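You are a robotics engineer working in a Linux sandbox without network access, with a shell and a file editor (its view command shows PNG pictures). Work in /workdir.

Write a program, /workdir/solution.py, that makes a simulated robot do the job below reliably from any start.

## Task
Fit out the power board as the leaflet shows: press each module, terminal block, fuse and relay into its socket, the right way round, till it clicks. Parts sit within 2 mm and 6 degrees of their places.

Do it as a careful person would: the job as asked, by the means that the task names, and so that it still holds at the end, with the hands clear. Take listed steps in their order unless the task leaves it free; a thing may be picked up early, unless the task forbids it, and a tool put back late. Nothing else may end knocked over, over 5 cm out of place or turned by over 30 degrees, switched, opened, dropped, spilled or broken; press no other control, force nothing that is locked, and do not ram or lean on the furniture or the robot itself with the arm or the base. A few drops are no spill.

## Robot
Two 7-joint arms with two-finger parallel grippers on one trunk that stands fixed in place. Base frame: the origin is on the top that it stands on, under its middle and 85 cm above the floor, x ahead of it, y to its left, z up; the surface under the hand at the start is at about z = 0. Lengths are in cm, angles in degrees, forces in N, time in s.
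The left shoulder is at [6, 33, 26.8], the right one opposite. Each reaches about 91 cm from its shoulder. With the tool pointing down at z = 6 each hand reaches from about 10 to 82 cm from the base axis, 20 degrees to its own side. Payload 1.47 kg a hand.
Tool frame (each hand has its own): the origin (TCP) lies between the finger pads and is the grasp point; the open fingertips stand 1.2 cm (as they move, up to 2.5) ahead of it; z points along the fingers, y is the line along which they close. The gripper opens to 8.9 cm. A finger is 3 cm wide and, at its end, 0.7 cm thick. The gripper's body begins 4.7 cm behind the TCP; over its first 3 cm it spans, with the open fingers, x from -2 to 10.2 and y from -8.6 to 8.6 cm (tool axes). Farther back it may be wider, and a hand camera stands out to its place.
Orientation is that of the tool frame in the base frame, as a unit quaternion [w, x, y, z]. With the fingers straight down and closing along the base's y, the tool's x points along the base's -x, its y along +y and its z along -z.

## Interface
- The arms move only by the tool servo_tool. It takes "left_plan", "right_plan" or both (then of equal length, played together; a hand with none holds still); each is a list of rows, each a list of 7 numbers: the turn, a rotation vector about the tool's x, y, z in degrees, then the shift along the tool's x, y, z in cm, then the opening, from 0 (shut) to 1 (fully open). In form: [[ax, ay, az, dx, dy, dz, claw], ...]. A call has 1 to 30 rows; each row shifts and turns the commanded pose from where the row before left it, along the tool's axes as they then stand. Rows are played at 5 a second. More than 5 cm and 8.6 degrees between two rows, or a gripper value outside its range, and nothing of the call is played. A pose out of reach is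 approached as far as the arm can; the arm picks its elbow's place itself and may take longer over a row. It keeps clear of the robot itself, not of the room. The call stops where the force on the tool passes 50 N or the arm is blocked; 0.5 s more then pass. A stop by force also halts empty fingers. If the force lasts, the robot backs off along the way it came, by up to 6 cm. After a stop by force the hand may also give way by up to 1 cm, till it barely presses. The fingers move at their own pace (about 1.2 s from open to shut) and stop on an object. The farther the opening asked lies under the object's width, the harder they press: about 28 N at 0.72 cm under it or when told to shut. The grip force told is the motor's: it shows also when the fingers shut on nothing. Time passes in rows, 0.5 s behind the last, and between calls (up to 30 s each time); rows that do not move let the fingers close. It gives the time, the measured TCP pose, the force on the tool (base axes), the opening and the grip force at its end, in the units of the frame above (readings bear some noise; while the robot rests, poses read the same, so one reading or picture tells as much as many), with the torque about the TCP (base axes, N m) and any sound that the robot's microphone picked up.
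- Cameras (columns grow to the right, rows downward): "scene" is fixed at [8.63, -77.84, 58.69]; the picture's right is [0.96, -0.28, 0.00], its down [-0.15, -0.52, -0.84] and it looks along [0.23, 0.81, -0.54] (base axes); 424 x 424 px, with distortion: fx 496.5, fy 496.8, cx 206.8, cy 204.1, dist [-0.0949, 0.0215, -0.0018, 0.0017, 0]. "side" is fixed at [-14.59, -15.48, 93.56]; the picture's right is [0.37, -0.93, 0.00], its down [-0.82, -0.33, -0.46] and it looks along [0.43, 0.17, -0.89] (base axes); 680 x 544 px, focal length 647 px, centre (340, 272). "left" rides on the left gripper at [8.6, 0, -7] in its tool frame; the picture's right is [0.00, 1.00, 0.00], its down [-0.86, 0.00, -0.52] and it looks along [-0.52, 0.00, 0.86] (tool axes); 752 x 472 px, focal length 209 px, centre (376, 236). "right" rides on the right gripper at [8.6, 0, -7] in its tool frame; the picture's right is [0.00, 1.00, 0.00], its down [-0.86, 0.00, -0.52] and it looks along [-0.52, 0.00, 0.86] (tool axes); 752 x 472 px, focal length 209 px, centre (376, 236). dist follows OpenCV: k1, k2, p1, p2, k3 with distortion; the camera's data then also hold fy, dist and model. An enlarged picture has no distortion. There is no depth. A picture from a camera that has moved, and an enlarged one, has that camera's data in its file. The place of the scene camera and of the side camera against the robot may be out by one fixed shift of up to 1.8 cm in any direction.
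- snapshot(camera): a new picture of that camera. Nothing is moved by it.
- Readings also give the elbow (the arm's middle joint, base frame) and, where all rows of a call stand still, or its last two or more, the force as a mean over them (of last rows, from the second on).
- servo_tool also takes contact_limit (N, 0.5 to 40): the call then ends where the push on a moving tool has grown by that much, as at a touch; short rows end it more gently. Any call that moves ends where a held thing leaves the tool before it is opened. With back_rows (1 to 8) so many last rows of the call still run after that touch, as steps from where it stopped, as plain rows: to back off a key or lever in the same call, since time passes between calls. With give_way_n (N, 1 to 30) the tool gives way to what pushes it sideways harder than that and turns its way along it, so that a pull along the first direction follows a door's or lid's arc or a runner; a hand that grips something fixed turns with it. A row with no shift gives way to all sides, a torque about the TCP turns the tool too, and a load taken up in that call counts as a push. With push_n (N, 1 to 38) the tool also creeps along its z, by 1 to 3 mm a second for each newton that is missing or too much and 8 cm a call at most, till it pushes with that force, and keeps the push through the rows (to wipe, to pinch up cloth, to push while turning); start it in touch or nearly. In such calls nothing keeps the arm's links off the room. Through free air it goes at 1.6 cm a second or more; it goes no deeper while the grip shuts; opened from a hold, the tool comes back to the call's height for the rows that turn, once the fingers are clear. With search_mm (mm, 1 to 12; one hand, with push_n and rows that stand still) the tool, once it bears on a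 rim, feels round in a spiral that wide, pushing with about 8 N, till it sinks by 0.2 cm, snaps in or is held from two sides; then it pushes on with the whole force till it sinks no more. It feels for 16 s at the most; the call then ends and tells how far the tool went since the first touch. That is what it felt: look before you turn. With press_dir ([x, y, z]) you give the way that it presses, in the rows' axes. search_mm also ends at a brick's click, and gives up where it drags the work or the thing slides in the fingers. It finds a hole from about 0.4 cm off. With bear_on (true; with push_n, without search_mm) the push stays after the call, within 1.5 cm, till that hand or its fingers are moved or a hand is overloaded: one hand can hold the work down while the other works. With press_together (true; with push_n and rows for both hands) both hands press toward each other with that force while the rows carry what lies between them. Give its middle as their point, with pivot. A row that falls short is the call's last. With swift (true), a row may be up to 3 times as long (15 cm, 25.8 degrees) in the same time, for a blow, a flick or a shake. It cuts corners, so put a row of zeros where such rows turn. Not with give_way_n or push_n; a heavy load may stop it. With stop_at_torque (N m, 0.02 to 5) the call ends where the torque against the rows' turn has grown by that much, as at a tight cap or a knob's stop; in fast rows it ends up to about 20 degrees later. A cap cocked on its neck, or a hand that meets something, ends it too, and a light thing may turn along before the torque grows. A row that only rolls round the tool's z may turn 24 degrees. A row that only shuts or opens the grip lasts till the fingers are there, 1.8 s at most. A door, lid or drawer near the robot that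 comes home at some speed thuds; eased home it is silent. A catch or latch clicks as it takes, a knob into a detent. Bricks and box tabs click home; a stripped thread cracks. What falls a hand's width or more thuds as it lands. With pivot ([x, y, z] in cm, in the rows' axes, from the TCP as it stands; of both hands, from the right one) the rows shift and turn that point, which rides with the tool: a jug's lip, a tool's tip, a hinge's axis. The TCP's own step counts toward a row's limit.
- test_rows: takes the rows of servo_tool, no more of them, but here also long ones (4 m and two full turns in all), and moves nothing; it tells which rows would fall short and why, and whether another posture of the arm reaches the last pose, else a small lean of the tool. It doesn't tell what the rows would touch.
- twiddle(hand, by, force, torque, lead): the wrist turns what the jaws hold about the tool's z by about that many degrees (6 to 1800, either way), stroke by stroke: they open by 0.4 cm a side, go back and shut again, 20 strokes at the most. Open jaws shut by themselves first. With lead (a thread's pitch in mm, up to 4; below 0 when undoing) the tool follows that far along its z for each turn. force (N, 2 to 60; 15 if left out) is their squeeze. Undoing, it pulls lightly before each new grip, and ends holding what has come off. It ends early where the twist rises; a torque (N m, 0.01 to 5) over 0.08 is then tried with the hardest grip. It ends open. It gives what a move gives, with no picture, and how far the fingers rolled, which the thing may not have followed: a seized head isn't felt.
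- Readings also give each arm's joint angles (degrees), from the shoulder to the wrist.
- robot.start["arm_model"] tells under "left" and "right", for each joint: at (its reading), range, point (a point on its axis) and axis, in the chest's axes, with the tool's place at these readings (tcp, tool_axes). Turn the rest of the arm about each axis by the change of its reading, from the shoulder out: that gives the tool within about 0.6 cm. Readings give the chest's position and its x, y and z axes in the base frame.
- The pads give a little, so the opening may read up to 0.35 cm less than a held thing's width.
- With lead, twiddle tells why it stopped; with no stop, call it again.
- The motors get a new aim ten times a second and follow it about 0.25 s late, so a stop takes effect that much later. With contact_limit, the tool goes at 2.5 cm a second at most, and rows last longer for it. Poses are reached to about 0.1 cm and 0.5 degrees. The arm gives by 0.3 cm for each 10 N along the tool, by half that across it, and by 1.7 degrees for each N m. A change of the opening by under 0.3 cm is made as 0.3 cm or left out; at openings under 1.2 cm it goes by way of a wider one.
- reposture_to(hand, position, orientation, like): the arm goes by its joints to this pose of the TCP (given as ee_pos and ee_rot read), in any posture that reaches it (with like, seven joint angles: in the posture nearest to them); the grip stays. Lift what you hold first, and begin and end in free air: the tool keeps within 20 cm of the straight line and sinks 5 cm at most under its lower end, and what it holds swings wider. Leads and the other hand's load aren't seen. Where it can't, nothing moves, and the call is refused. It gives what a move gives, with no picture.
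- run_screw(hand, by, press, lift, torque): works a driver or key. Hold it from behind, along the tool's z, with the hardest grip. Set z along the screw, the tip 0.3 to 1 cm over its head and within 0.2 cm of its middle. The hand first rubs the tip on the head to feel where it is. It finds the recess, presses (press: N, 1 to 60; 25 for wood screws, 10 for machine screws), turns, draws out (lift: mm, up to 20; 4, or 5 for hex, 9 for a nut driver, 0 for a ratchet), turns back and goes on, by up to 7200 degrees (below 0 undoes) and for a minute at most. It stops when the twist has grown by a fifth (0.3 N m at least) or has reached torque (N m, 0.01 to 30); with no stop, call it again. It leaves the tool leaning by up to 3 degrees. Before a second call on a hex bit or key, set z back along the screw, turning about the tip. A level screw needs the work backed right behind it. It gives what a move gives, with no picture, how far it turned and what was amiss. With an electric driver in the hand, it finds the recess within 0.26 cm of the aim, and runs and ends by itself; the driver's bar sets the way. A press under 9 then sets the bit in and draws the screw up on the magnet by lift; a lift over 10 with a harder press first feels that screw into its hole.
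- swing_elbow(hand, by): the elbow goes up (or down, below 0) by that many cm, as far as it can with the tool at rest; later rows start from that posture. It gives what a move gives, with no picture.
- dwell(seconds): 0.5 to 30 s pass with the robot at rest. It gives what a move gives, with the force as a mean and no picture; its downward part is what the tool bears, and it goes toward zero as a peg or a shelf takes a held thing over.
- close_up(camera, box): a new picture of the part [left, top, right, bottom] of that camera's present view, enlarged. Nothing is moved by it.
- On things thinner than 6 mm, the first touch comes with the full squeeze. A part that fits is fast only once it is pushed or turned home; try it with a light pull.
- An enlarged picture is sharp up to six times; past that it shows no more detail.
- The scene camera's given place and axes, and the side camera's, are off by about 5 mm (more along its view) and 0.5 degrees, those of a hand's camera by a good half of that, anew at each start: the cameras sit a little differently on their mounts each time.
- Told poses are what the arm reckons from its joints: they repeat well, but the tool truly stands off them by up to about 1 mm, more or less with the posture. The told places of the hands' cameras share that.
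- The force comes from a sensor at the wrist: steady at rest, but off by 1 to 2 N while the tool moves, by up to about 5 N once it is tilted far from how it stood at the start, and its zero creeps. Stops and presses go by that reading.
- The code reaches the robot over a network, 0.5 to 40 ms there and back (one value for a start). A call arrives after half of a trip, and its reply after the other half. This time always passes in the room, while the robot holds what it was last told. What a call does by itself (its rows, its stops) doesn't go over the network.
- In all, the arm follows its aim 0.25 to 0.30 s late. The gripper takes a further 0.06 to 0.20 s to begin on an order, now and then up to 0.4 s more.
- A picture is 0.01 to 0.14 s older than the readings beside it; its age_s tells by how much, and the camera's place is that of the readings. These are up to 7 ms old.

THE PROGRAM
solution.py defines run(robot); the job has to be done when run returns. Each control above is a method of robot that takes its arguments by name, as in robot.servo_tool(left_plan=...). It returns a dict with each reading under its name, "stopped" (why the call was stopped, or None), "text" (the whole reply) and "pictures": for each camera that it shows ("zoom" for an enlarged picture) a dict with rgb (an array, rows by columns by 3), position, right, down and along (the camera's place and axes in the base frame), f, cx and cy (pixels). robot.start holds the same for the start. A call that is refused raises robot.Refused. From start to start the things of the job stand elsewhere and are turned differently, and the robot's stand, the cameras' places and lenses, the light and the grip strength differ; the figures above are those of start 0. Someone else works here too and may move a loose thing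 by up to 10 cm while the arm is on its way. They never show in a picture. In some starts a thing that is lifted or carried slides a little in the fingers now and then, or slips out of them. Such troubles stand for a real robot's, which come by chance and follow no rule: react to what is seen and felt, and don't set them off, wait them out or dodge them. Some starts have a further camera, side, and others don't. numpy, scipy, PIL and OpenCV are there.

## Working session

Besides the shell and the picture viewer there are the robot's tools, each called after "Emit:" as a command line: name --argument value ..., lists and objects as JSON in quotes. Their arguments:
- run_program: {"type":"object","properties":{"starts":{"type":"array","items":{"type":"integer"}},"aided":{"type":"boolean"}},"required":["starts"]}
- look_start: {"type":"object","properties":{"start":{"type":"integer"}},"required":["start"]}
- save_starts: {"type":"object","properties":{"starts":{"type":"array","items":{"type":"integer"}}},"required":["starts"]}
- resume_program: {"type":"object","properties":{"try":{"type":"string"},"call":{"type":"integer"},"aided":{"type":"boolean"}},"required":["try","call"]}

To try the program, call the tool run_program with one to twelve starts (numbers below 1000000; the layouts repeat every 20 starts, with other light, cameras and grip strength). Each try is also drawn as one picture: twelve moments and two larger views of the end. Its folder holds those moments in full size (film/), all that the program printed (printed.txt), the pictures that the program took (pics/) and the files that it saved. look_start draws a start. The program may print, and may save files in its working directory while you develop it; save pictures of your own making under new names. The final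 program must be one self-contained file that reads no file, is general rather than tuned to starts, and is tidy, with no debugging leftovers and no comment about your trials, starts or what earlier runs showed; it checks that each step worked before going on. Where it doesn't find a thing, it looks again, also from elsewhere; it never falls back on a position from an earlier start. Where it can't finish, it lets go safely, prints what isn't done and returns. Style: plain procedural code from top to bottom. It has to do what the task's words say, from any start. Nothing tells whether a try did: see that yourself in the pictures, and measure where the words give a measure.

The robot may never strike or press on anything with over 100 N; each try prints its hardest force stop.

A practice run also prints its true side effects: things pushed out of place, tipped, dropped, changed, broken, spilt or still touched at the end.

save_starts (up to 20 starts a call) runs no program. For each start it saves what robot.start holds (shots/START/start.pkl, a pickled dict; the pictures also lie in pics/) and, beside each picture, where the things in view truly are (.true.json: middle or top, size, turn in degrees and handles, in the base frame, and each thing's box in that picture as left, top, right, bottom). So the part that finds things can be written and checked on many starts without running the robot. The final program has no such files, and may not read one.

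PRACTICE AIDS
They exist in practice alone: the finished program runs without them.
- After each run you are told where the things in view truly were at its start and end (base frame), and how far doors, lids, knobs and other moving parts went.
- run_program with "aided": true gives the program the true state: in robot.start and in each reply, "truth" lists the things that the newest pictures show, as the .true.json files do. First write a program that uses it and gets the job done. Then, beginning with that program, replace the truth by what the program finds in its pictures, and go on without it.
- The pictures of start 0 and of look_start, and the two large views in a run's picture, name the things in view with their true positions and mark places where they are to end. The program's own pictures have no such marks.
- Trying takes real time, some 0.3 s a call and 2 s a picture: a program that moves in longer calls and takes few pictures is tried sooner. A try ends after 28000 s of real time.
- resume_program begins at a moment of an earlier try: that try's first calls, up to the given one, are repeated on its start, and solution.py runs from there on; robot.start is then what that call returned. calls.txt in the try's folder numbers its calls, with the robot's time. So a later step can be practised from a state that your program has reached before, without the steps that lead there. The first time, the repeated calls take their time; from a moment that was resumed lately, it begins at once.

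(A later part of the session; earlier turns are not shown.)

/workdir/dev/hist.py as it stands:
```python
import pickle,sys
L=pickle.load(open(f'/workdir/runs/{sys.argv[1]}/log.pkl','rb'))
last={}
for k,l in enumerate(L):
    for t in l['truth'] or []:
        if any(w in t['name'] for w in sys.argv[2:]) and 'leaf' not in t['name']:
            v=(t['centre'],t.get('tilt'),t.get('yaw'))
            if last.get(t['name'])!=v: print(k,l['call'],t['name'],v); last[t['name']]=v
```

Emit:
run_program --starts '[111,112,114,115,116,117,118,119,121,122]' --aided true

```text
start 111: the program ran to its end; ended at 1373 s after 1045 calls; force stops 0; side effects: none; picture: runs/033_start111/film.png
truly, at the start (base frame, cm): plug-in relay middle [33.3, 32.2, 1.8], turned 90.0 degrees; plug-in relay middle [23.7, 15.5, 2.7], turned 99.0 degrees; red blade fuse middle [20.1, 19.4, 1.1], turned -177.0 degrees; blue blade fuse middle [15.7, 14.1, 1.1], turned -5.0 degrees; yellow blade fuse middle [17.4, 28.9, 0.2], turned 62.0 degrees; small terminal block middle [20.2, -18.6, 1.9], turned 172.0 degrees; large terminal block middle [15.9, -12.2, 1.9], turned -118.0 degrees; driver module middle [31.0, -22.6, 1.9], turned -33.0 degrees; controller module middle [26.2, -12.8, 1.6], turned -96.0 degrees; long hex bolt middle [59.0, -5.5, 30.1], turned -180.0 degrees; thick hex bolt middle [60.6, -3.9, 30.2], turned 2.0 degrees; batteries drawer middle [61.8, -1.0, 35.0], slid to 0.0 (shut 0.0, open 11.8); large capacitor middle [59.5, 8.0, 30.8], turned -90.0 degrees; servos drawer middle [61.9, 2.0, 30.7], slid to 0.0 (shut 0.0, open 11.8); bolts drawer middle [61.9, -3.9, 30.7], slid to 0.0 (shut 0.0, open 11.8); small heat sink middle [59.8, -3.9, 25.5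], turned -80.0 degrees
truly, at the end (base frame, cm): plug-in relay middle [26.3, 3.6, 4.1], turned -90.0 degrees; plug-in relay middle [26.3, 8.6, 4.1], turned -90.0 degrees; red blade fuse middle [22.1, 9.1, 3.3], turned -90.0 degrees; blue blade fuse middle [22.1, 5.9, 3.3], turned 90.0 degrees; yellow blade fuse middle [22.1, 2.6, 3.3], turned -90.0 degrees; small terminal block middle [18.5, 7.6, 3.2], turned -90.0 degrees; large terminal block middle [18.5, 0.8, 3.2], turned -90.0 degrees; driver module middle [26.1, -1.0, 3.3], turned -90.0 degrees; controller module middle [24.3, -5.2, 3.0], turned -90.0 degrees; servo horn middle [24.9, 47.8, 7.1], turned to -0.0 degrees (shut -92.0, open 92.0); servo angle dial middle [19.1, 48.8, 3.9], turned to -0.0 degrees (shut -90.0, open 90.0); practice board middle [22.0, 59.0, 0.8], turned -86.0 degrees; three-way terminal block middle [27.8, 61.5, 0.7], turned -62.0 degrees; battery pack middle [24.1, 41.2, 4.6], turned -90.0 degrees; alcohol dispenser dish middle [20.0, 80.0, 10.0], slid to -0.0 (shut 0.0, open 0.7); servo tester switch middle [18.7, 44.4, 3.2], turned to -12.0 degrees (shut -12.0, open 12.0)
truly, parts that move: batteries drawer slides from 0 (shut) to 118 (open) mm: 0 at the start, 0 to 0 on the way, 0 at the end; servos drawer slides from 0 (shut) to 118 (open) mm: 0 at the start, 0 to 0 on the way, 0 at the end; bolts drawer slides from 0 (shut) to 118 (open) mm: 0 at the start, 0 to 0 on the way, 0 at the end; relays drawer slides from 0 (shut) to 118 (open) mm: 0 at the start, 0 to 0 on the way, 0 at the end; servo horn turns from -92 (shut) to 92 (open) degrees: -0 at the start, -0 to -0 on the way, -0 at the end; servo angle dial turns from -90 (shut) to 90 (open) degrees: -0 at the start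, -0 to -0 on the way, -0 at the end; alcohol dispenser dish slides from 0 (shut) to 7 (open) mm: -0 at the start, -0 to -0 on the way, -0 at the end; servo tester switch turns from -12 (shut) to 12 (open) degrees: -12 at the start, -12 to -12 on the way, -12 at the end
Setback with the red blade fuse: neither hand can get at the red blade fuse
Setback with the blue blade fuse: the blue blade fuse did not come up: stopped in row 3 (right hand): the held thing left the tool; the commanded pose is now the measured one
Setback with the blue blade fuse: the blue blade fuse did not go home
All parts are in their sockets.
t 1373.2 calls 1045

start 112: the program ran to its end; ended at 929 s after 711 calls; force stops 0; side effects: none; picture: runs/033_start112/film.png
truly, at the start (base frame, cm): plug-in relay middle [34.7, 23.6, 2.7], turned 172.0 degrees; plug-in relay middle [29.6, 18.6, 2.7], turned 178.0 degrees; red blade fuse middle [18.3, 18.4, 0.8], turned -1.0 degrees; blue blade fuse middle [17.4, 14.3, 0.2], turned 116.0 degrees; yellow blade fuse middle [23.3, 31.7, 0.2], turned 105.0 degrees; small terminal block middle [23.7, -25.7, 0.8], turned 34.0 degrees; large terminal block middle [20.7, -14.8, 1.9], turned -68.0 degrees; driver module middle [34.4, -16.7, 1.9], turned -129.0 degrees; controller module middle [31.2, -12.8, 1.6], turned -96.0 degrees; power board leaflet middle [47.8, 2.0, 13.3], turned -90.0 degrees; fifth-lowest-row sixth-from-left drawer middle [66.9, -3.9, 26.2], slid to 0.0 (shut 0.0, open 11.8); fifth-lowest-row seventh-from-left drawer middle [66.9, -9.9, 26.2], slid to 0.0 (shut 0.0, open 11.8); fourth-lowest-row sixth-from-left drawer middle [66.9, -3.9, 21.7], slid to 0.0 (shut 0.0, open 11.8); bolts drawer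 middle [66.9, -3.9, 30.7], slid to 0.0 (shut 0.0, open 11.8); fourth-lowest-row seventh-from-left drawer middle [66.9, -9.9, 21.7], slid to 0.0 (shut 0.0, open 11.8); nuts drawer middle [66.9, -9.9, 30.7], slid to 0.0 (shut 0.0, open 11.8)
truly, at the end (base frame, cm): plug-in relay middle [31.3, 8.6, 4.1], turned -90.0 degrees; plug-in relay middle [31.3, 3.6, 4.1], turned -90.0 degrees; red blade fuse middle [27.1, 9.0, 3.2], turned 90.0 degrees; blue blade fuse middle [27.1, 5.8, 3.3], turned -90.0 degrees; yellow blade fuse middle [27.1, 2.6, 3.3], turned -90.0 degrees; small terminal block middle [23.5, 7.6, 3.2], turned -90.0 degrees; large terminal block middle [23.5, 0.8, 3.2], turned -90.0 degrees; driver module middle [31.1, -1.0, 3.3], turned -90.0 degrees; controller module middle [29.3, -5.2, 3.0], turned -90.0 degrees; servo horn middle [29.9, 47.8, 7.1], turned to -0.0 degrees (shut -92.0, open 92.0); servo angle dial middle [24.1, 48.8, 3.9], turned to -0.0 degrees (shut -90.0, open 90.0); practice board middle [27.0, 59.0, 0.8], turned -86.0 degrees; three-way terminal block middle [32.8, 61.5, 0.7], turned -62.0 degrees; servo tester switch middle [23.7, 44.4, 3.2], turned to -12.0 degrees (shut -12.0, open 12.0); battery pack middle [29.1, 41.2, 4.6], turned -90.0 degrees; servo tester middle [26.5, 45.0, 3.5], turned -90.0 degrees
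truly, parts that move: fifth-lowest-row sixth-from-left drawer slides from 0 (shut) to 118 (open) mm: 0 at the start, 0 to 0 on the way, 0 at the end; fifth-lowest-row seventh-from-left drawer slides from 0 (shut) to 118 (open) mm: 0 at the start, 0 to 0 on the way, 0 at the end; fourth-lowest-row sixth-from-left drawer slides from 0 (shut) to 118 (open) mm: 0 at the start, 0 to 0 on the way, 0 at the end; bolts drawer slides from 0 (shut) to 118 (open) mm: 0 at the start, 0 to 0 on the way, 0 at the end; fourth-lowest-row seventh-from-left drawer slides from 0 (shut) to 118 (open) mm: 0 at the start, 0 to 0 on the way, 0 at the end; nuts drawer slides from 0 (shut) to 118 (open) mm: 0 at the start, 0 to 0 on the way, 0 at the end; batteries drawer slides from 0 (shut) to 118 (open) mm: 0 at the start, 0 to 0 on the way, 0 at the end; proto drawer slides from 0 (shut) to 118 (open) mm: 0 at the start, 0 to 0 on the way, 0 at the end
Setback with the driver module: the driver module is no longer where it was
Setback with the blue blade fuse: the fingers met something on their way to the blue blade fuse
All parts are in their sockets.
t 929.2 calls 711

start 114: the program ran to its end; ended at 761 s after 622 calls; force stops 0; side effects: none; picture: runs/033_start114/film.png
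truly, at the start (base frame, cm): plug-in relay middle [29.4, 20.9, 2.7], turned 19.0 degrees; plug-in relay middle [31.4, 11.4, 2.7], turned 0.0 degrees; red blade fuse middle [20.7, 17.0, 1.1], turned 89.0 degrees; blue blade fuse middle [17.0, 13.5, 0.2], turned -62.0 degrees; yellow blade fuse middle [24.7, 24.4, 0.2], turned -25.0 degrees; small terminal block middle [17.5, -19.9, 1.0], turned -53.0 degrees; large terminal block middle [25.5, -15.6, 1.9], turned 3.0 degrees; driver module middle [24.8, -30.6, 1.0], turned -127.0 degrees; controller module middle [30.8, -16.3, 1.6], turned 5.0 degrees; fifth-lowest-row far-left drawer middle [66.9, 20.8, 26.2], slid to 0.0 (shut 0.0, open 11.8); relays drawer middle [66.9, 20.8, 30.7], slid to 0.0 (shut 0.0, open 11.8); fourth-lowest-row far-left drawer middle [66.9, 20.8, 21.7], slid to 0.0 (shut 0.0, open 11.8); boards drawer middle [66.8, 17.9, 35.0], slid to 0.0 (shut 0.0, open 11.8); soldering station cord middle [56.3, 38.4, 1.6]; third-lowest-row far-left drawer middle [66.8, 17.9, 16.1], slid to 0.0 (shut 0.0, open 11.8); fifth-lowest-row second-from-left drawer middle [66.9, 14.9, 26.2], slid to 0.0 (shut 0.0, open 11.8)
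truly, at the end (base frame, cm): plug-in relay middle [31.3, -1.5, 4.1], turned -90.0 degrees; plug-in relay middle [31.3, 3.6, 4.1], turned -90.0 degrees; red blade fuse middle [27.1, 4.0, 3.3], turned -90.0 degrees; blue blade fuse middle [27.1, 0.7, 3.3], turned -90.0 degrees; yellow blade fuse middle [27.1, -2.4, 3.2], turned 90.0 degrees; small terminal block middle [23.5, 2.6, 3.2], turned -90.0 degrees; large terminal block middle [23.5, -4.2, 3.2], turned -90.0 degrees; driver module middle [31.1, -6.0, 3.3], turned -90.0 degrees; controller module middle [29.3, -10.2, 3.0], turned -90.0 degrees; alcohol dispenser dish middle [25.0, 75.0, 10.0], slid to -0.0 (shut 0.0, open 0.7); servo horn middle [29.9, 42.8, 7.1], turned to -0.0 degrees (shut -92.0, open 92.0); practice board middle [27.0, 54.0, 0.8], turned -86.0 degrees; servo angle dial middle [24.1, 43.8, 3.9], turned to -0.0 degrees (shut -90.0, open 90.0); three-way terminal block middle [32.8, 56.5, 0.7], turned -62.0 degrees; alcohol dispenser middle [25.0, 75.0, 4.4], turned -90.0 degrees; servo tester switch middle [23.7, 39.4, 3.2], turned to -12.0 degrees (shut -12.0, open 12.0)
truly, parts that move: fifth-lowest-row far-left drawer slides from 0 (shut) to 118 (open) mm: 0 at the start, 0 to 0 on the way, 0 at the end; relays drawer slides from 0 (shut) to 118 (open) mm: 0 at the start, 0 to 0 on the way, 0 at the end; fourth-lowest-row far-left drawer slides from 0 (shut) to 118 (open) mm: 0 at the start, 0 to 0 on the way, 0 at the end; boards drawer slides from 0 (shut) to 118 (open) mm: 0 at the start, 0 to 0 on the way, 0 at the end; third-lowest-row far-left drawer slides from 0 (shut) to 118 (open) mm: 0 at the start, 0 to 0 on the way, 0 at the end; fifth-lowest-row second-from-left drawer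 slides from 0 (shut) to 118 (open) mm: 0 at the start, 0 to 0 on the way, 0 at the end; terminals drawer slides from 0 (shut) to 118 (open) mm: 0 at the start, 0 to 0 on the way, 0 at the end; fourth-lowest-row second-from-left drawer slides from 0 (shut) to 118 (open) mm: 0 at the start, 0 to 0 on the way, 0 at the end
All parts are in their sockets.
t 760.6 calls 622

start 115: the program ran to its end; ended at 859 s after 678 calls; force stops 0; side effects: none; picture: runs/033_start115/film.png
truly, at the start (base frame, cm): plug-in relay middle [34.8, 27.8, 1.8], turned 93.0 degrees; plug-in relay middle [30.0, 12.1, 2.7], turned 41.0 degrees; red blade fuse middle [16.0, 12.9, 0.2], turned -26.0 degrees; blue blade fuse middle [23.0, 10.6, 2.2], turned -90.0 degrees; yellow blade fuse middle [17.4, 17.0, 0.2], turned -180.0 degrees; small terminal block middle [22.5, -27.3, 1.9], turned 87.0 degrees; large terminal block middle [22.2, -20.4, 1.9], turned 27.0 degrees; driver module middle [28.6, -22.9, 1.9], turned -163.0 degrees; controller module middle [34.4, -18.0, 1.6], turned -175.0 degrees; relays drawer middle [66.9, 20.9, 30.7], slid to 0.0 (shut 0.0, open 11.8); fifth-lowest-row far-left drawer middle [66.9, 20.9, 26.2], slid to 0.0 (shut 0.0, open 11.8); micro servo middle [65.8, 20.8, 21.1], turned -98.0 degrees; boards drawer middle [66.8, 17.9, 35.0], slid to 0.0 (shut 0.0, open 11.8); terminals drawer middle [66.9, 14.9, 30.7], slid to 0.0 (shut 0.0, open 11.8); fourth-lowest-row far-left drawer middle [66.9, 20.9, 21.7], slid to 0.0 (shut 0.0, open 11.8); power board leaflet middle [47.8, -3.0, 13.3], turned -90.0 degrees
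truly, at the end (base frame, cm): plug-in relay middle [31.3, 3.6, 4.1], turned -90.0 degrees; plug-in relay middle [31.3, -1.4, 4.1], turned -90.0 degrees; red blade fuse middle [27.1, 4.1, 3.3], turned 90.0 degrees; blue blade fuse middle [27.1, 0.9, 3.2], turned -90.0 degrees; yellow blade fuse middle [27.1, -2.4, 3.2], turned -90.0 degrees; small terminal block middle [23.5, 2.7, 3.2], turned -90.0 degrees; large terminal block middle [23.5, -4.1, 3.2], turned -90.0 degrees; driver module middle [31.1, -5.9, 3.3], turned -90.0 degrees; controller module middle [29.3, -10.1, 3.1], turned -90.0 degrees; servo horn middle [29.9, 42.8, 7.1], turned to -0.0 degrees (shut -92.0, open 92.0); practice board middle [27.0, 54.0, 0.8], turned -86.0 degrees; servo angle dial middle [24.1, 43.8, 3.9], turned to -0.0 degrees (shut -90.0, open 90.0); three-way terminal block middle [32.8, 56.5, 0.7], turned -62.0 degrees; jumper wire middle [26.9, 62.9, 0.2], turned -15.0 degrees; jumper wire middle [22.8, 60.2, 0.2], turned -55.0 degrees; alcohol dispenser middle [25.0, 75.0, 4.4], turned -90.0 degrees
truly, parts that move: relays drawer slides from 0 (shut) to 118 (open) mm: 0 at the start, 0 to 0 on the way, 0 at the end; fifth-lowest-row far-left drawer slides from 0 (shut) to 118 (open) mm: 0 at the start, 0 to 0 on the way, 0 at the end; boards drawer slides from 0 (shut) to 118 (open) mm: 0 at the start, 0 to 0 on the way, 0 at the end; terminals drawer slides from 0 (shut) to 118 (open) mm: 0 at the start, 0 to 0 on the way, 0 at the end; fourth-lowest-row far-left drawer slides from 0 (shut) to 118 (open) mm: 0 at the start, 0 to 0 on the way, 0 at the end; fifth-lowest-row second-from-left drawer slides from 0 (shut) to 118 (open) mm: 0 at the start, 0 to 0 on the way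, 0 at the end; servo horn turns from -92 (shut) to 92 (open) degrees: -0 at the start, -0 to -0 on the way, -0 at the end; sweep button slides from 0 (shut) to 3 (open) mm: -0 at the start, -0 to -0 on the way, -0 at the end
Setback with the large terminal block: the large terminal block is no longer where it was
All parts are in their sockets.
t 858.9 calls 678

start 116: the program ran to its end; ended at 2357 s after 1532 calls; force stops 0; side effects: none; picture: runs/033_start116/film.png
truly, at the start (base frame, cm): plug-in relay middle [31.4, 18.2, 2.7], turned -98.0 degrees; plug-in relay middle [34.1, 12.9, 2.7], turned -80.0 degrees; red blade fuse middle [19.7, 11.2, 1.8], turned 82.0 degrees; blue blade fuse middle [17.9, 10.4, 0.6], turned -104.0 degrees; yellow blade fuse middle [11.1, 24.2, 0.2], turned 37.0 degrees; small terminal block middle [19.6, -35.3, 1.0], turned 9.0 degrees; large terminal block middle [20.9, -18.8, 1.9], turned 161.0 degrees; driver module middle [32.1, -23.1, 1.9], turned -169.0 degrees; controller module middle [28.7, -17.4, 1.6], turned -32.0 degrees; power board leaflet middle [47.8, -3.0, 13.3], turned -90.0 degrees; fifth-lowest-row sixth-from-left drawer middle [66.9, -9.0, 26.2], slid to 0.0 (shut 0.0, open 11.8); fifth-lowest-row seventh-from-left drawer middle [66.9, -14.9, 26.2], slid to 0.0 (shut 0.0, open 11.8); fourth-lowest-row sixth-from-left drawer middle [66.9, -9.0, 21.7], slid to 0.0 (shut 0.0, open 11.8); fourth-lowest-row seventh-from-left drawer middle [66.9, -14.9, 21.7], slid to 0.0 (shut 0.0, open 11.8); tied wire coil middle [67.0, -9.0, 21.0], turned -90.0 degrees; short socket strip middle [63.8, -5.7, 15.5], turned -104.0 degrees
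truly, at the end (base frame, cm): plug-in relay middle [30.5, 3.7, 4.1], turned -89.0 degrees; plug-in relay middle [30.6, -1.3, 4.1], turned -89.0 degrees; red blade fuse middle [27.7, 4.2, 2.3], turned -89.0 degrees; blue blade fuse middle [26.3, 0.9, 3.3], turned -89.0 degrees; yellow blade fuse middle [26.4, -2.3, 3.3], turned -89.0 degrees; small terminal block middle [22.7, 2.6, 3.2], turned -89.0 degrees; large terminal block middle [22.8, -4.2, 3.2], turned -89.0 degrees; driver module middle [30.5, -5.8, 3.3], turned -89.0 degrees; controller module middle [28.7, -10.1, 3.0], turned -89.0 degrees; servo horn middle [29.9, 42.8, 7.1], turned to -0.0 degrees (shut -92.0, open 92.0); practice board middle [27.0, 54.0, 0.8], turned -86.0 degrees; servo angle dial middle [24.1, 43.8, 3.9], turned to -0.0 degrees (shut -90.0, open 90.0); three-way terminal block middle [32.8, 56.5, 0.7], turned -62.0 degrees; jumper wire middle [27.0, 62.9, 0.2], turned -15.0 degrees; jumper wire middle [20.6, 47.8, 0.2], turned 50.0 degrees; servo tester switch middle [23.7, 39.4, 3.2], turned to -12.0 degrees (shut -12.0, open 12.0)
truly, parts that move: fifth-lowest-row sixth-from-left drawer slides from 0 (shut) to 118 (open) mm: 0 at the start, 0 to 0 on the way, 0 at the end; fifth-lowest-row seventh-from-left drawer slides from 0 (shut) to 118 (open) mm: 0 at the start, 0 to 0 on the way, 0 at the end; fourth-lowest-row sixth-from-left drawer slides from 0 (shut) to 118 (open) mm: 0 at the start, 0 to 0 on the way, 0 at the end; fourth-lowest-row seventh-from-left drawer slides from 0 (shut) to 118 (open) mm: 0 at the start, 0 to 0 on the way, 0 at the end; fifth-lowest-row far-right drawer slides from 0 (shut) to 118 (open) mm: 4 at the start, 4 to 4 on the way, 4 at the end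; fifth-lowest-row fifth-from-left drawer slides from 0 (shut) to 118 (open) mm: 0 at the start, 0 to 0 on the way, 0 at the end; fifth-lowest-row far-left drawer slides from 0 (shut) to 118 (open) mm: 0 at the start, 0 to 0 on the way, 0 at the end; fifth-lowest-row second-from-left drawer slides from 0 (shut) to 118 (open) mm: 0 at the start, 0 to 0 on the way, 0 at the end
ingers met something on their way to the red blade fuse
Setback with the red blade fuse: the fingers met something on their way to the red blade fuse
Setback with the red blade fuse: the fingers met something on their way to the red blade fuse
Setback with the red blade fuse: the fingers met something on their way to the red blade fuse
Setback with the red blade fuse: the left arm finds no way to the part
Setback with the red blade fuse: the fingers met something on their way to the red blade fuse
Setback with the red blade fuse: the fingers met something on their way to the red blade fuse
Setback with the red blade fuse: the right arm finds no way to the part
Setback with the blue blade fuse: the fingers met something on their way to the blue blade fuse
Setback with the blue blade fuse: the fingers met something on their way to the blue blade fuse
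Setback with the blue blade fuse: the fingers met something on their way to the blue blade fuse
Setback with the blue blade fuse: the fingers met something on their way to the blue blade fuse
Setback with the blue blade fuse: the fingers met something on their way to the blue blade fuse
Setback with the blue blade fuse: the fingers met something on their way to the blue blade fuse
Setback with the blue blade fuse: the power board is not where it was
Setback with the red blade fuse: neither hand can get at the red blade fuse
Setback with the red blade fuse: neither hand can get at the red blade fuse
Setback with the red blade fuse: neither hand can get at the red blade fuse
Setback with the red blade fuse: neither hand can get at the red blade fuse
Setback with the red blade fuse: neither hand can get at the red blade fuse
Setback with the red blade fuse: neither hand can get at the red blade fuse
Setback with the red blade fuse: neither hand can get at the red blade fuse
Setback with the red blade fuse: neither hand can get at the red blade fuse
Setback with the red blade fuse: neither hand can get at the red blade fuse
Setback with the red blade fuse: neither hand can get at the red blade fuse
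Setback with the red blade fuse: neither hand can get at the red blade fuse
Setback with the red blade fuse: neither hand can get at the red blade fuse
Setback with the red blade fuse: neither hand can get at the red blade fuse
Setback with the red blade fuse: neither hand can get at the red blade fuse
Setback with the red blade fuse: neither hand can get at the red blade fuse
Not done: red blade fuse
t 2357.3 calls 1532

start 117: the program ran to its end; ended at 1038 s after 800 calls; force stops 0; side effects: none; picture: runs/033_start117/film.png
truly, at the start (base frame, cm): plug-in relay middle [32.1, 10.5, 2.7], turned 88.0 degrees; plug-in relay middle [33.4, 0.5, 2.7], turned -155.0 degrees; red blade fuse middle [23.0, 4.8, 2.2], turned -90.0 degrees; blue blade fuse middle [18.4, -2.9, 0.9], turned -91.0 degrees; yellow blade fuse middle [22.2, 17.4, 0.2], turned -158.0 degrees; small terminal block middle [21.3, -36.0, 1.9], turned -174.0 degrees; large terminal block middle [13.6, -27.2, 1.0], turned -164.0 degrees; driver module middle [27.0, -35.0, 1.9], turned -76.0 degrees; controller module middle [34.0, -26.6, 1.6], turned 19.0 degrees; micro servo middle [65.8, 10.8, 21.1], turned -98.0 degrees; fifth-lowest-row second-from-left drawer middle [66.9, 4.9, 26.2], slid to 0.0 (shut 0.0, open 11.8); fifth-lowest-row far-left drawer middle [66.9, 10.8, 26.2], slid to 0.0 (shut 0.0, open 11.8); fourth-lowest-row second-from-left drawer middle [66.9, 4.9, 21.7], slid to 0.0 (shut 0.0, open 11.8); terminals drawer middle [66.9, 4.9, 30.7], slid to 0.0 (shut 0.0, open 11.8); fourth-lowest-row far-left drawer middle [66.9, 10.8, 21.7], slid to 0.0 (shut 0.0, open 11.8); battery holder middle [64.6, 9.5, 15.4], turned -88.0 degrees
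truly, at the end (base frame, cm): plug-in relay middle [31.3, -6.5, 4.1], turned -90.0 degrees; plug-in relay middle [31.3, -11.4, 4.1], turned -90.0 degrees; red blade fuse middle [27.1, -6.1, 3.2], turned -90.0 degrees; blue blade fuse middle [27.1, -9.3, 3.3], turned 90.0 degrees; yellow blade fuse middle [27.1, -12.4, 3.3], turned -90.0 degrees; small terminal block middle [23.5, -7.5, 3.2], turned -90.0 degrees; large terminal block middle [23.5, -14.3, 3.2], turned -90.0 degrees; driver module middle [31.1, -16.1, 3.3], turned -90.0 degrees; controller module middle [29.3, -20.2, 3.0], turned -90.0 degrees; alcohol dispenser middle [25.0, 65.0, 4.4], turned -90.0 degrees; practice board middle [27.0, 44.0, 0.8], turned -86.0 degrees; three-way terminal block middle [32.8, 46.5, 0.7], turned -62.0 degrees; servo horn middle [29.9, 32.8, 7.1], turned to -0.0 degrees (shut -92.0, open 92.0); solder reel middle [38.8, 74.0, 1.3], turned 125.0 degrees; servo angle dial middle [24.1, 33.8, 3.9], turned to -0.0 degrees (shut -90.0, open 90.0); brass wool middle [48.0, 73.5, 2.1]
truly, parts that move: fifth-lowest-row second-from-left drawer slides from 0 (shut) to 118 (open) mm: 0 at the start, 0 to 0 on the way, 0 at the end; fifth-lowest-row far-left drawer slides from 0 (shut) to 118 (open) mm: 0 at the start, 0 to 0 on the way, 0 at the end; fourth-lowest-row second-from-left drawer slides from 0 (shut) to 118 (open) mm: 0 at the start, 0 to 0 on the way, 0 at the end; terminals drawer slides from 0 (shut) to 118 (open) mm: 0 at the start, 0 to 0 on the way, 0 at the end; fourth-lowest-row far-left drawer slides from 0 (shut) to 118 (open) mm: 0 at the start, 0 to 0 on the way, 0 at the end; relays drawer slides from 0 (shut) to 118 (open) mm: 0 at the start, 0 to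 0 on the way, 0 at the end; fifth-lowest-row third-from-left drawer slides from 0 (shut) to 118 (open) mm: 0 at the start, 0 to 0 on the way, 0 at the end; sweep button slides from 0 (shut) to 3 (open) mm: -0 at the start, -0 to -0 on the way, -0 at the end
Setback with the controller module: the left arm was stopped on its way: stopped (left hand): the held thing left the tool; the commanded pose is now the measured one
Setback with the controller module: the controller module is no longer where it was
Setback with the controller module: the left hand did not get where it was sent: out of reach
All parts are in their sockets.
t 1038.2 calls 800

start 118: the program ran to its end; ended at 944 s after 729 calls; force stops 0; side effects: none; picture: runs/033_start118/film.png
truly, at the start (base frame, cm): plug-in relay middle [24.6, 20.5, 1.8], turned 17.0 degrees; plug-in relay middle [28.7, 5.9, 2.7], turned 61.0 degrees; red blade fuse middle [21.0, 8.8, 1.1], turned 107.0 degrees; blue blade fuse middle [14.2, 4.5, 1.1], turned -157.0 degrees; yellow blade fuse middle [16.3, 18.0, 0.2], turned -178.0 degrees; small terminal block middle [19.1, -26.1, 1.9], turned 156.0 degrees; large terminal block middle [14.6, -24.3, 1.9], turned 53.0 degrees; driver module middle [25.1, -38.3, 1.0], turned 167.0 degrees; controller module middle [22.9, -20.7, 1.6], turned -107.0 degrees; fifth-lowest-row far-left drawer middle [61.9, 15.8, 26.2], slid to 0.0 (shut 0.0, open 11.8); relays drawer middle [61.9, 15.8, 30.7], slid to 0.0 (shut 0.0, open 11.8); small capacitor middle [62.0, 15.8, 26.1], turned -90.0 degrees; fifth-lowest-row second-from-left drawer middle [61.9, 9.9, 26.2], slid to 0.0 (shut 0.0, open 11.8); micro servo middle [60.8, 15.8, 21.1], turned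 -98.0 degrees; short relay middle [62.2, 10.1, 26.3], turned -96.0 degrees; potentiometer middle [61.0, 10.3, 21.7], turned -90.0 degrees
truly, at the end (base frame, cm): plug-in relay middle [26.2, -1.5, 4.1], turned -90.0 degrees; plug-in relay middle [26.2, -6.5, 4.1], turned -90.0 degrees; red blade fuse middle [22.0, -1.0, 3.3], turned 90.0 degrees; blue blade fuse middle [22.0, -4.2, 3.3], turned -90.0 degrees; yellow blade fuse middle [22.0, -7.5, 3.2], turned 90.0 degrees; small terminal block middle [18.4, -2.4, 3.2], turned -90.0 degrees; large terminal block middle [18.4, -9.2, 3.2], turned -90.0 degrees; driver module middle [26.0, -11.1, 3.3], turned -90.0 degrees; controller module middle [24.2, -15.3, 3.0], turned -90.0 degrees; alcohol dispenser dish middle [20.0, 70.0, 10.0], slid to -0.0 (shut 0.0, open 0.7); alcohol dispenser middle [20.0, 70.0, 4.4], turned -90.0 degrees; three-way terminal block middle [27.8, 51.5, 0.7], turned -62.0 degrees; servo horn middle [24.9, 37.8, 7.1], turned to -0.0 degrees (shut -92.0, open 92.0); practice board middle [22.0, 49.0, 0.8], turned -86.0 degrees; servo angle dial middle [19.1, 38.8, 3.9], turned to -0.0 degrees (shut -90.0, open 90.0); temperature dial middle [56.1, 58.5, 8.1], turned to -60.0 degrees (shut -120.0, open 120.0)
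truly, parts that move: fifth-lowest-row far-left drawer slides from 0 (shut) to 118 (open) mm: 0 at the start, 0 to 0 on the way, 0 at the end; relays drawer slides from 0 (shut) to 118 (open) mm: 0 at the start, 0 to 0 on the way, 0 at the end; fifth-lowest-row second-from-left drawer slides from 0 (shut) to 118 (open) mm: 0 at the start, 0 to 0 on the way, 0 at the end; boards drawer slides from 0 (shut) to 118 (open) mm: 0 at the start, 0 to 0 on the way, 0 at the end; bolts drawer slides from 0 (shut) to 118 (open) mm: 0 at the start, 0 to 0 on the way, 0 at the end; servo horn turns from -92 (shut) to 92 (open) degrees: -0 at the start, -0 to -0 on the way, -0 at the end; servo angle dial turns from -90 (shut) to 90 (open) degrees: -0 at the start, -0 to -0 on the way, -0 at the end; servo tester switch turns from -12 (shut) to 12 (open) degrees: -12 at the start, -12 to -12 on the way, -12 at the end
Setback with the red blade fuse: the red blade fuse did not come squarely between the fingers
Setback while clearing the hands: the right arm was stopped on its way: stopped (right hand): the held thing left the tool; the commanded pose is now the measured one
All parts are in their sockets.
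t 944.1 calls 729

start 119: the program ran to its end; ended at 1072 s after 846 calls; force stops 0; side effects: none; picture: runs/033_start119/film.png
truly, at the start (base frame, cm): plug-in relay middle [26.4, 20.2, 1.4], turned 165.0 degrees; plug-in relay middle [26.4, 6.4, 2.7], turned 0.0 degrees; red blade fuse middle [12.9, 10.4, 0.6], turned 90.0 degrees; blue blade fuse middle [20.1, 7.4, 1.1], turned 57.0 degrees; yellow blade fuse middle [21.4, 20.2, 0.2], turned -57.0 degrees; small terminal block middle [19.5, -37.9, 1.0], turned -139.0 degrees; large terminal block middle [19.7, -24.1, 1.9], turned 164.0 degrees; driver module middle [24.7, -27.1, 1.9], turned 37.0 degrees; controller module middle [26.2, -22.8, 1.6], turned -96.0 degrees; micro servo middle [60.8, 15.8, 21.1], turned -98.0 degrees; fifth-lowest-row far-left drawer middle [61.9, 15.8, 26.2], slid to 0.0 (shut 0.0, open 11.8); fourth-lowest-row far-left drawer middle [61.9, 15.8, 21.7], slid to 0.0 (shut 0.0, open 11.8); fifth-lowest-row second-from-left drawer middle [61.9, 9.9, 26.2], slid to 0.0 (shut 0.0, open 11.8); battery holder middle [59.6, 14.5, 15.4], turned -88.0 degrees; fourth-lowest-row second-from-left drawer middle [61.9, 9.9, 21.7], slid to 0.0 (shut 0.0, open 11.8); large gear wheel middle [60.0, 3.9, 30.0], turned -90.0 degrees
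truly, at the end (base frame, cm): plug-in relay middle [26.3, -6.4, 4.1], turned -90.0 degrees; plug-in relay middle [26.3, -1.4, 4.1], turned -90.0 degrees; red blade fuse middle [22.1, -1.1, 3.3], turned -90.0 degrees; blue blade fuse middle [22.1, -4.2, 3.3], turned 90.0 degrees; yellow blade fuse middle [22.1, -7.4, 3.3], turned -90.0 degrees; small terminal block middle [18.5, -2.4, 3.2], turned -90.0 degrees; large terminal block middle [18.5, -9.2, 3.2], turned -90.0 degrees; driver module middle [26.1, -11.0, 3.3], turned -90.0 degrees; controller module middle [24.3, -15.2, 3.0], turned -90.0 degrees; three-way terminal block middle [27.8, 51.5, 0.7], turned -62.0 degrees; servo horn middle [24.9, 37.8, 7.1], turned to -0.0 degrees (shut -92.0, open 92.0); practice board middle [22.0, 49.0, 0.8], turned -86.0 degrees; servo angle dial middle [19.1, 38.8, 3.9], turned to -0.0 degrees (shut -90.0, open 90.0); temperature dial middle [56.1, 58.5, 8.1], turned to -60.0 degrees (shut -120.0, open 120.0); servo tester middle [21.5, 35.0, 3.5], turned -90.0 degrees; soldering station switch middle [56.1, 53.0, 7.4], turned to -12.0 degrees (shut -12.0, open 12.0)
truly, parts that move: fifth-lowest-row far-left drawer slides from 0 (shut) to 118 (open) mm: 0 at the start, 0 to 0 on the way, 0 at the end; fourth-lowest-row far-left drawer slides from 0 (shut) to 118 (open) mm: 0 at the start, 0 to 0 on the way, 0 at the end; fifth-lowest-row second-from-left drawer slides from 0 (shut) to 118 (open) mm: 0 at the start, 0 to 0 on the way, 0 at the end; fourth-lowest-row second-from-left drawer slides from 0 (shut) to 118 (open) mm: 0 at the start, 0 to 0 on the way, 0 at the end; gears drawer slides from 0 (shut) to 118 (open) mm: 0 at the start, 0 to 0 on the way, 0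 at the end; fifth-lowest-row seventh-from-left drawer slides from 0 (shut) to 118 (open) mm: 0 at the start, 0 to 0 on the way, 0 at the end; bolts drawer slides from 0 (shut) to 118 (open) mm: 0 at the start, 0 to 0 on the way, 0 at the end; servo tester switch turns from -12 (shut) to 12 (open) degrees: -12 at the start, -12 to -12 on the way, -12 at the end
Setback with the red blade fuse: the fingers met something on their way to the red blade fuse
Setback with the red blade fuse: the fingers met something on their way to the red blade fuse
Setback with the blue blade fuse: the right arm finds no way to its resting place
Setback while clearing the hands: the right arm finds no way to its resting place
Setback while clearing the hands: the right arm finds no way to its resting place
All parts are in their sockets.
t 1072.2 calls 846

start 121: the program ran to its end; ended at 864 s after 681 calls; force stops 0; side effects: none; picture: runs/033_start121/film.png
truly, at the start (base frame, cm): plug-in relay middle [29.6, 14.4, 2.7], turned -161.0 degrees; plug-in relay middle [32.7, 9.5, 2.7], turned -103.0 degrees; red blade fuse middle [25.4, 17.1, 1.1], turned -14.0 degrees; blue blade fuse middle [23.0, 10.6, 2.2], turned -90.0 degrees; yellow blade fuse middle [25.0, 28.3, 0.2], turned 28.0 degrees; small terminal block middle [16.9, -26.1, 0.6], turned 30.0 degrees; large terminal block middle [24.9, -15.8, 1.9], turned -17.0 degrees; driver module middle [34.4, -23.1, 1.9], turned 19.0 degrees; controller module middle [28.0, -19.2, 1.6], turned -87.0 degrees; battery pack middle [29.1, 36.2, 4.6], turned -90.0 degrees; relays drawer middle [66.9, 20.8, 30.7], slid to 0.0 (shut 0.0, open 11.8); fifth-lowest-row far-left drawer middle [66.9, 20.8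, 26.2], slid to 0.0 (shut 0.0, open 11.8); servo horn middle [29.9, 42.8, 7.1], turned to -0.0 degrees (shut -92.0, open 92.0); breadboard middle [61.9, -3.0, 21.8], turned -90.0 degrees; fourth-lowest-row far-left drawer middle [66.9, 20.8, 21.7], slid to 0.0 (shut 0.0, open 11.8); batteries drawer middle [66.8, -6.0, 35.0], slid to 0.0 (shut 0.0, open 11.8)
truly, at the end (base frame, cm): plug-in relay middle [31.3, 3.6, 4.1], turned -90.0 degrees; plug-in relay middle [31.3, -1.4, 4.1], turned -90.0 degrees; red blade fuse middle [27.1, 4.0, 3.3], turned 90.0 degrees; blue blade fuse middle [27.1, 0.9, 3.2], turned -90.0 degrees; yellow blade fuse middle [27.1, -2.4, 3.3], turned 90.0 degrees; small terminal block middle [23.5, 2.6, 3.2], turned -90.0 degrees; large terminal block middle [23.5, -4.2, 3.2], turned -90.0 degrees; driver module middle [31.1, -6.0, 3.3], turned -90.0 degrees; controller module middle [29.3, -10.2, 3.1], turned -90.0 degrees; servo horn middle [29.9, 42.8, 7.1], turned to -0.0 degrees (shut -92.0, open 92.0); practice board middle [27.0, 54.0, 0.8], turned -86.0 degrees; servo angle dial middle [24.1, 43.8, 3.9], turned to -0.0 degrees (shut -90.0, open 90.0); three-way terminal block middle [32.8, 56.5, 0.7], turned -62.0 degrees; jumper wire middle [27.0, 62.9, 0.2], turned -15.0 degrees; jumper wire middle [22.9, 60.1, 0.2], turned -55.0 degrees; alcohol dispenser middle [25.0, 75.0, 4.4], turned -90.0 degrees
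truly, parts that move: relays drawer slides from 0 (shut) to 118 (open) mm: 0 at the start, 0 to 0 on the way, 0 at the end; fifth-lowest-row far-left drawer slides from 0 (shut) to 118 (open) mm: 0 at the start, 0 to 0 on the way, 0 at the end; servo horn turns from -92 (shut) to 92 (open) degrees: -0 at the start, -0 to -0 on the way, -0 at the end; fourth-lowest-row far-left drawer slides from 0 (shut) to 118 (open) mm: 0 at the start, 0 to 0 on the way, 0 at the end; batteries drawer slides from 0 (shut) to 118 (open) mm: 0 at the start, 0 to 0 on the way, 0 at the end; boards drawer slides from 0 (shut) to 118 (open) mm: 0 at the start, 0 to 0 on the way, 0 at the end; terminals drawer slides from 0 (shut) to 118 (open) mm: 0 at the start, 0 to 0 on the way, 0 at the end; sweep button slides from 0 (shut) to 3 (open) mm: -0 at the start, -0 to -0 on the way, -0 at the end
All parts are in their sockets.
t 863.8 calls 681

start 122: the program ran to its end; ended at 894 s after 691 calls; force stops 0; side effects: none; picture: runs/033_start122/film.png
truly, at the start (base frame, cm): plug-in relay middle [27.1, 18.6, 1.8], turned 125.0 degrees; plug-in relay middle [30.7, 2.7, 2.7], turned -57.0 degrees; red blade fuse middle [23.0, 4.8, 2.2], turned -90.0 degrees; blue blade fuse middle [17.5, 0.2, 0.2], turned 154.0 degrees; yellow blade fuse middle [18.8, 13.1, 0.2], turned -171.0 degrees; small terminal block middle [17.3, -27.1, 1.0], turned 107.0 degrees; large terminal block middle [23.0, -27.8, 1.9], turned -85.0 degrees; driver module middle [33.4, -33.4, 1.9], turned -175.0 degrees; controller module middle [31.2, -27.8, 1.6], turned -96.0 degrees; fifth-lowest-row second-from-left drawer middle [66.9, 4.9, 26.2], slid to 0.0 (shut 0.0, open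 11.8); terminals drawer middle [66.9, 4.9, 30.7], slid to 0.0 (shut 0.0, open 11.8); micro servo middle [65.8, 10.8, 21.1], turned -98.0 degrees; fifth-lowest-row far-left drawer middle [66.9, 10.8, 26.2], slid to 0.0 (shut 0.0, open 11.8); relays drawer middle [66.9, 10.8, 30.7], slid to 0.0 (shut 0.0, open 11.8); fourth-lowest-row second-from-left drawer middle [66.9, 4.9, 21.7], slid to 0.0 (shut 0.0, open 11.8); fifth-lowest-row third-from-left drawer middle [66.9, -1.1, 26.2], slid to 0.0 (shut 0.0, open 11.8)
truly, at the end (base frame, cm): plug-in relay middle [31.2, -6.4, 4.1], turned -90.0 degrees; plug-in relay middle [31.3, -11.4, 4.1], turned -90.0 degrees; red blade fuse middle [27.1, -6.0, 3.2], turned -90.0 degrees; blue blade fuse middle [27.1, -9.2, 3.2], turned -90.0 degrees; yellow blade fuse middle [27.1, -12.5, 3.2], turned 90.0 degrees; small terminal block middle [23.5, -7.4, 3.2], turned -90.0 degrees; large terminal block middle [23.5, -14.2, 3.2], turned -90.0 degrees; driver module middle [31.1, -16.0, 3.3], turned -90.0 degrees; controller module middle [29.3, -20.2, 3.0], turned -90.0 degrees; practice board middle [27.0, 44.0, 0.8], turned -86.0 degrees; three-way terminal block middle [32.8, 46.5, 0.7], turned -62.0 degrees; servo horn middle [29.9, 32.8, 7.1], turned to -0.0 degrees (shut -92.0, open 92.0); servo angle dial middle [24.1, 33.8, 3.9], turned to -0.0 degrees (shut -90.0, open 90.0); jumper wire middle [20.6, 37.8, 0.2], turned 50.0 degrees; servo tester switch middle [23.7, 29.4, 3.2], turned to -12.0 degrees (shut -12.0, open 12.0); servo tester middle [26.5, 30.0, 3.5], turned -90.0 degrees
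truly, parts that move: fifth-lowest-row second-from-left drawer slides from 0 (shut) to 118 (open) mm: 0 at the start, 0 to 0 on the way, 0 at the end; terminals drawer slides from 0 (shut) to 118 (open) mm: 0 at the start, 0 to 0 on the way, 0 at the end; fifth-lowest-row far-left drawer slides from 0 (shut) to 118 (open) mm: 0 at the start, 0 to 0 on the way, 0 at the end; relays drawer slides from 0 (shut) to 118 (open) mm: 0 at the start, 0 to 0 on the way, 0 at the end; fourth-lowest-row second-from-left drawer slides from 0 (shut) to 118 (open) mm: 0 at the start, 0 to 0 on the way, 0 at the end; fifth-lowest-row third-from-left drawer slides from 0 (shut) to 118 (open) mm: 0 at the start, 0 to 0 on the way, 0 at the end; boards drawer slides from 0 (shut) to 118 (open) mm: 0 at the start, 0 to 0 on the way, 0 at the end; gears drawer slides from 0 (shut) to 118 (open) mm: 0 at the start, 0 to 0 on the way, 0 at the end
Setback with the controller module: the left hand did not get where it was sent: stopped in row 3 (left hand): the held thing left the tool; the commanded pose is now the measured one
Setback with the blue blade fuse: the blue blade fuse is no longer where it was
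All parts are in their sockets.
t 894.4 calls 691
```

```bash
cd /workdir; grep -nE "SETBACK|PLAN|EXC|WRONG|===== [a-z]" runs/033_start116/dev.txt | awk '/red blade/{f=1} f' | cut -c1-190 | head -75; python3 dev/hist.py 033_start116 'red blade' 'blue blade' 'power board' | cut -c1-150 | head -50
```

```text
252:===== red blade fuse t 339.3 call 272
289:PLAN plan_direct none 0.3s
290:PLAN plan_handover right ax0 w0.50/1.7 f0.85 tip [0.   0.   0.67] z [0. 0. 1.] cost -26.8  2.1s 
345:SETBACK check_hold<put_in<fit_once the red blade fuse is no longer squarely between the fingers
381:PLAN plan_direct none 0.4s
382:PLAN plan_handover none 0.5s
383:PLAN plan_pinch right ax2 w2.24/2.7 f0.54 tip [-0.68 -0.73  0.5 ] z [-0.87 -0.01  0.5 ] cost -15.4  3.4s
384:PLAN plan_drag none 0.0s
392:SETBACK slide_over<pinch<pick_up the fingers met something on their way to the red blade fuse
408:PLAN plan_direct none 0.4s
409:PLAN plan_handover none 0.5s
410:PLAN plan_pinch right ax2 w1.75/2.2 f0.58 tip [-0.59 -0.01  0.73] z [-0.84 -0.01  0.54] cost -16.5  3.4s
411:PLAN plan_drag none 0.0s
424:SETBACK slide_over<pinch<pick_up the fingers met something on their way to the red blade fuse
441:PLAN plan_direct none 0.4s
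442:PLAN plan_handover none 0.6s
443:PLAN plan_pinch right ax2 w1.75/2.3 f0.50 tip [-0.23  0.94  0.5 ] z [-0.82  0.26  0.52] cost -14.5  3.5s
444:PLAN plan_drag none 0.0s
457:SETBACK slide_over<pinch<pick_up the fingers met something on their way to the red blade fuse
474:PLAN plan_direct none 0.5s
475:PLAN plan_handover none 0.6s
476:PLAN plan_pinch left ax2 w1.75/2.3 f0.51 tip [-0.23 -0.95  0.5 ] z [-0.81 -0.27  0.51] cost -14.2  3.7s
477:PLAN plan_drag none 0.0s
487:SETBACK slide_over<pinch<pick_up the fingers met something on their way to the red blade fuse
498:PLAN plan_pinch right ax1 w2.41/3.6 f0.46 tip [-0.39  0.71 -0.24] z [-0.94  0.28  0.21] cost -13.0  3.4s
499:PLAN plan_drag none 0.0s
510:SETBACK close_in<pick_up<bring_out the red blade fuse is no longer where it was
526:PLAN plan_direct none 0.4s
527:PLAN plan_handover none 0.5s
528:PLAN plan_pinch left ax2 w2.21/2.7 f0.45 tip [-0.41 -1.05  0.22] z [-0.86 -0.26  0.45] cost -12.7  3.3s
529:PLAN plan_drag none 0.0s
539:SETBACK slide_over<pinch<pick_up the fingers met something on their way to the red blade fuse
549:PLAN plan_direct none 0.5s
550:PLAN plan_handover none 0.6s
551:PLAN plan_pinch right ax2 w2.43/2.9 f0.38 tip [-0.93 -0.89  0.15] z [-0.85  0.01  0.52] cost -10.7  3.7s
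552:PLAN plan_drag none 0.0s
566:SETBACK slide_over<pinch<pick_up the fingers met something on their way to the red blade fuse
581:PLAN plan_pinch left ax2 w1.74/2.2 f0.42 tip [-0.57 -1.36  0.74] z [-0.84 -0.01  0.55] cost -9.9  3.3s
582:PLAN plan_drag none 0.0s
592:SETBACK slide_over<pinch<pick_up the fingers met something on their way to the red blade fuse
602:PLAN plan_direct none 0.5s
603:PLAN plan_handover none 0.6s
604:PLAN plan_pinch left ax1 w2.32/3.5 f0.48 tip [-0.97  0.52  1.03] z [0.25 0.36 0.9 ] cost -11.5  3.8s
605:PLAN plan_drag right ax2 w0.00/0.0 f0.39 tip [-0.04  0.2  -0.22] z [0.83 0.01 0.55] cost -11.3 [ 1.41 -1.41  0.  ] 1.0s
619:SETBACK slide_over<pinch<pick_up the fingers met something on their way to the red blade fuse
631:PLAN plan_direct none 0.5s
632:PLAN plan_handover none 0.6s
633:PLAN plan_pinch right ax2 w2.36/2.9 f0.35 tip [-0.04 -0.9  -0.15] z [-0.85 -0.5   0.19] cost -8.7  3.6s
634:PLAN plan_drag none 0.0s
646:SETBACK slide_over<pinch<pick_up the fingers met something on their way to the red blade fuse
660:PLAN plan_pinch left ax2 w2.42/2.9 f0.32 tip [-0.63 -1.02 -0.14] z [-0.9  -0.21  0.37] cost -9.1  3.5s
661:PLAN plan_drag none 0.0s
671:SETBACK slide_over<pinch<pick_up the fingers met something on their way to the red blade fuse
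682:PLAN plan_direct none 0.5s
683:PLAN plan_handover none 0.6s
684:PLAN plan_pinch left ax1 w2.39/2.9 f0.36 tip [ 0.1  -0.79 -0.55] z [ 0.89 -0.46 -0.05] cost -7.9  3.7s
685:PLAN plan_drag none 0.0s
687:SETBACK approach<pick_up<bring_out the left arm finds no way to the part
697:PLAN plan_direct none 0.4s
698:PLAN plan_handover none 0.6s
699:PLAN plan_pinch right ax2 w2.22/3.4 f0.31 tip [-0.58 -1.03  0.33] z [-0.81  0.14  0.57] cost -9.0  3.6s
700:PLAN plan_drag none 0.0s
716:SETBACK slide_over<pinch<pick_up the fingers met something on their way to the red blade fuse
733:PLAN plan_pinch right ax2 w1.75/2.3 f0.42 tip [0.18 1.08 0.24] z [-0.7   0.57  0.44] cost -10.6  3.9s
734:PLAN plan_drag none 0.0s
747:SETBACK slide_over<pinch<pick_up the fingers met something on their way to the red blade fuse
767:PLAN plan_direct none 0.5s
768:PLAN plan_handover none 0.6s
769:PLAN plan_pinch right ax2 w2.35/2.9 f0.32 tip [0.68 0.85 0.59] z [-0.41  0.61  0.68] cost -7.2  3.9s
770:PLAN plan_drag none 0.0s
774:SETBACK approach<pick_up<bring_out the right arm finds no way to the part
776:===== blue blade fuse t 1129.3 call 755
782:PLAN plan_direct right ax1 w1.86/2.4 f0.31 tip [-0.82  0.    0.38] z [ 0.34  0.   -0.94] cost -5.3  0.5s
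792:SETBACK slide_over<grasp<pick_up the fingers met something on their way to the blue blade fuse
805:PLAN plan_direct left ax1 w1.86/3.1 f0.39 tip [0.9  0.   0.31] z [-0.34  0.   -0.94] cost 0.8  0.6s
0 9 red blade fuse ([19.7, 11.2, 1.8], 180, 82.0)
0 9 blue blade fuse ([17.9, 10.4, 0.6], 59, -104.0)
0 9 power board ([27.8, -3.0, 2.1], 0, -90.0)
41 171 power board ([27.8, -3.1, 2.1], 0, -90.0)
44 192 blue blade fuse ([17.8, 10.4, 0.6], 60, -104.0)
44 192 power board ([27.9, -3.0, 2.1], 0, -90.0)
53 233 red blade fuse ([19.7, 11.1, 1.8], 180, 82.0)
53 233 power board ([27.9, -3.1, 2.1], 0, -90.0)
76 314 red blade fuse ([19.8, 11.1, 9.4], 178, 82.0)
77 323 red blade fuse ([38.5, -21.4, 21.8], 66, -45.0)
82 341 red blade fuse ([27.1, 4.0, 9.7], 5, -90.0)
84 345 red blade fuse ([27.2, 3.9, 5.0], 5, -90.0)
86 367 red blade fuse ([27.1, 4.2, 2.8], 120, -89.0)
86 367 blue blade fuse ([16.8, 10.3, 0.5], 63, -101.0)
86 367 power board ([27.1, -2.9, 2.1], 0, -89.0)
100 410 red blade fuse ([27.0, 4.2, 2.8], 123, -89.0)
100 410 blue blade fuse ([16.7, 10.3, 0.5], 63, -101.0)
112 468 red blade fuse ([27.1, 4.2, 2.8], 123, -89.0)
112 468 power board ([27.2, -2.9, 2.1], 0, -89.0)
130 539 red blade fuse ([27.1, 4.2, 2.8], 122, -89.0)
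136 568 red blade fuse ([27.1, 4.2, 2.8], 123, -89.0)
185 779 blue blade fuse ([16.7, 10.3, 0.5], 64, -101.0)
197 828 red blade fuse ([27.1, 4.3, 2.8], 122, -89.0)
197 828 blue blade fuse ([16.7, 10.3, 0.5], 64, -100.0)
203 855 red blade fuse ([27.1, 4.3, 2.8], 123, -89.0)
209 882 red blade fuse ([27.1, 4.2, 2.8], 123, -89.0)
209 882 blue blade fuse ([16.4, 10.4, 0.2], 87, -97.0)
221 934 blue blade fuse ([16.4, 10.5, 7.7], 87, -97.0)
222 943 blue blade fuse ([27.2, -19.5, 10.0], 64, 10.0)
226 957 blue blade fuse ([27.3, -19.5, 10.1], 64, 10.0)
227 961 blue blade fuse ([27.1, 0.8, 9.7], 1, 90.0)
229 974 blue blade fuse ([26.1, -18.5, 1.1], 87, 60.0)
237 1001 red blade fuse ([27.1, 4.3, 2.8], 123, -89.0)
237 1001 blue blade fuse ([26.1, -18.4, 8.5], 87, 60.0)
238 1008 blue blade fuse ([20.5, -17.2, 13.6], 69, -128.0)
243 1030 blue blade fuse ([26.4, 0.8, 9.8], 1, -89.0)
245 1034 blue blade fuse ([26.4, 0.8, 5.1], 1, -89.0)
246 1035 blue blade fuse ([26.4, 0.8, 5.2], 1, -89.0)
247 1052 blue blade fuse ([26.3, 0.9, 3.3], 1, -89.0)
266 1164 blue blade fuse ([26.3, 0.9, 3.3], 0, -89.0)
268 1183 red blade fuse ([27.1, 4.3, 2.8], 122, -89.0)
272 1203 red blade fuse ([27.1, 4.3, 2.8], 123, -89.0)
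291 1313 red blade fuse ([27.7, 4.2, 2.3], 87, -89.0)
```

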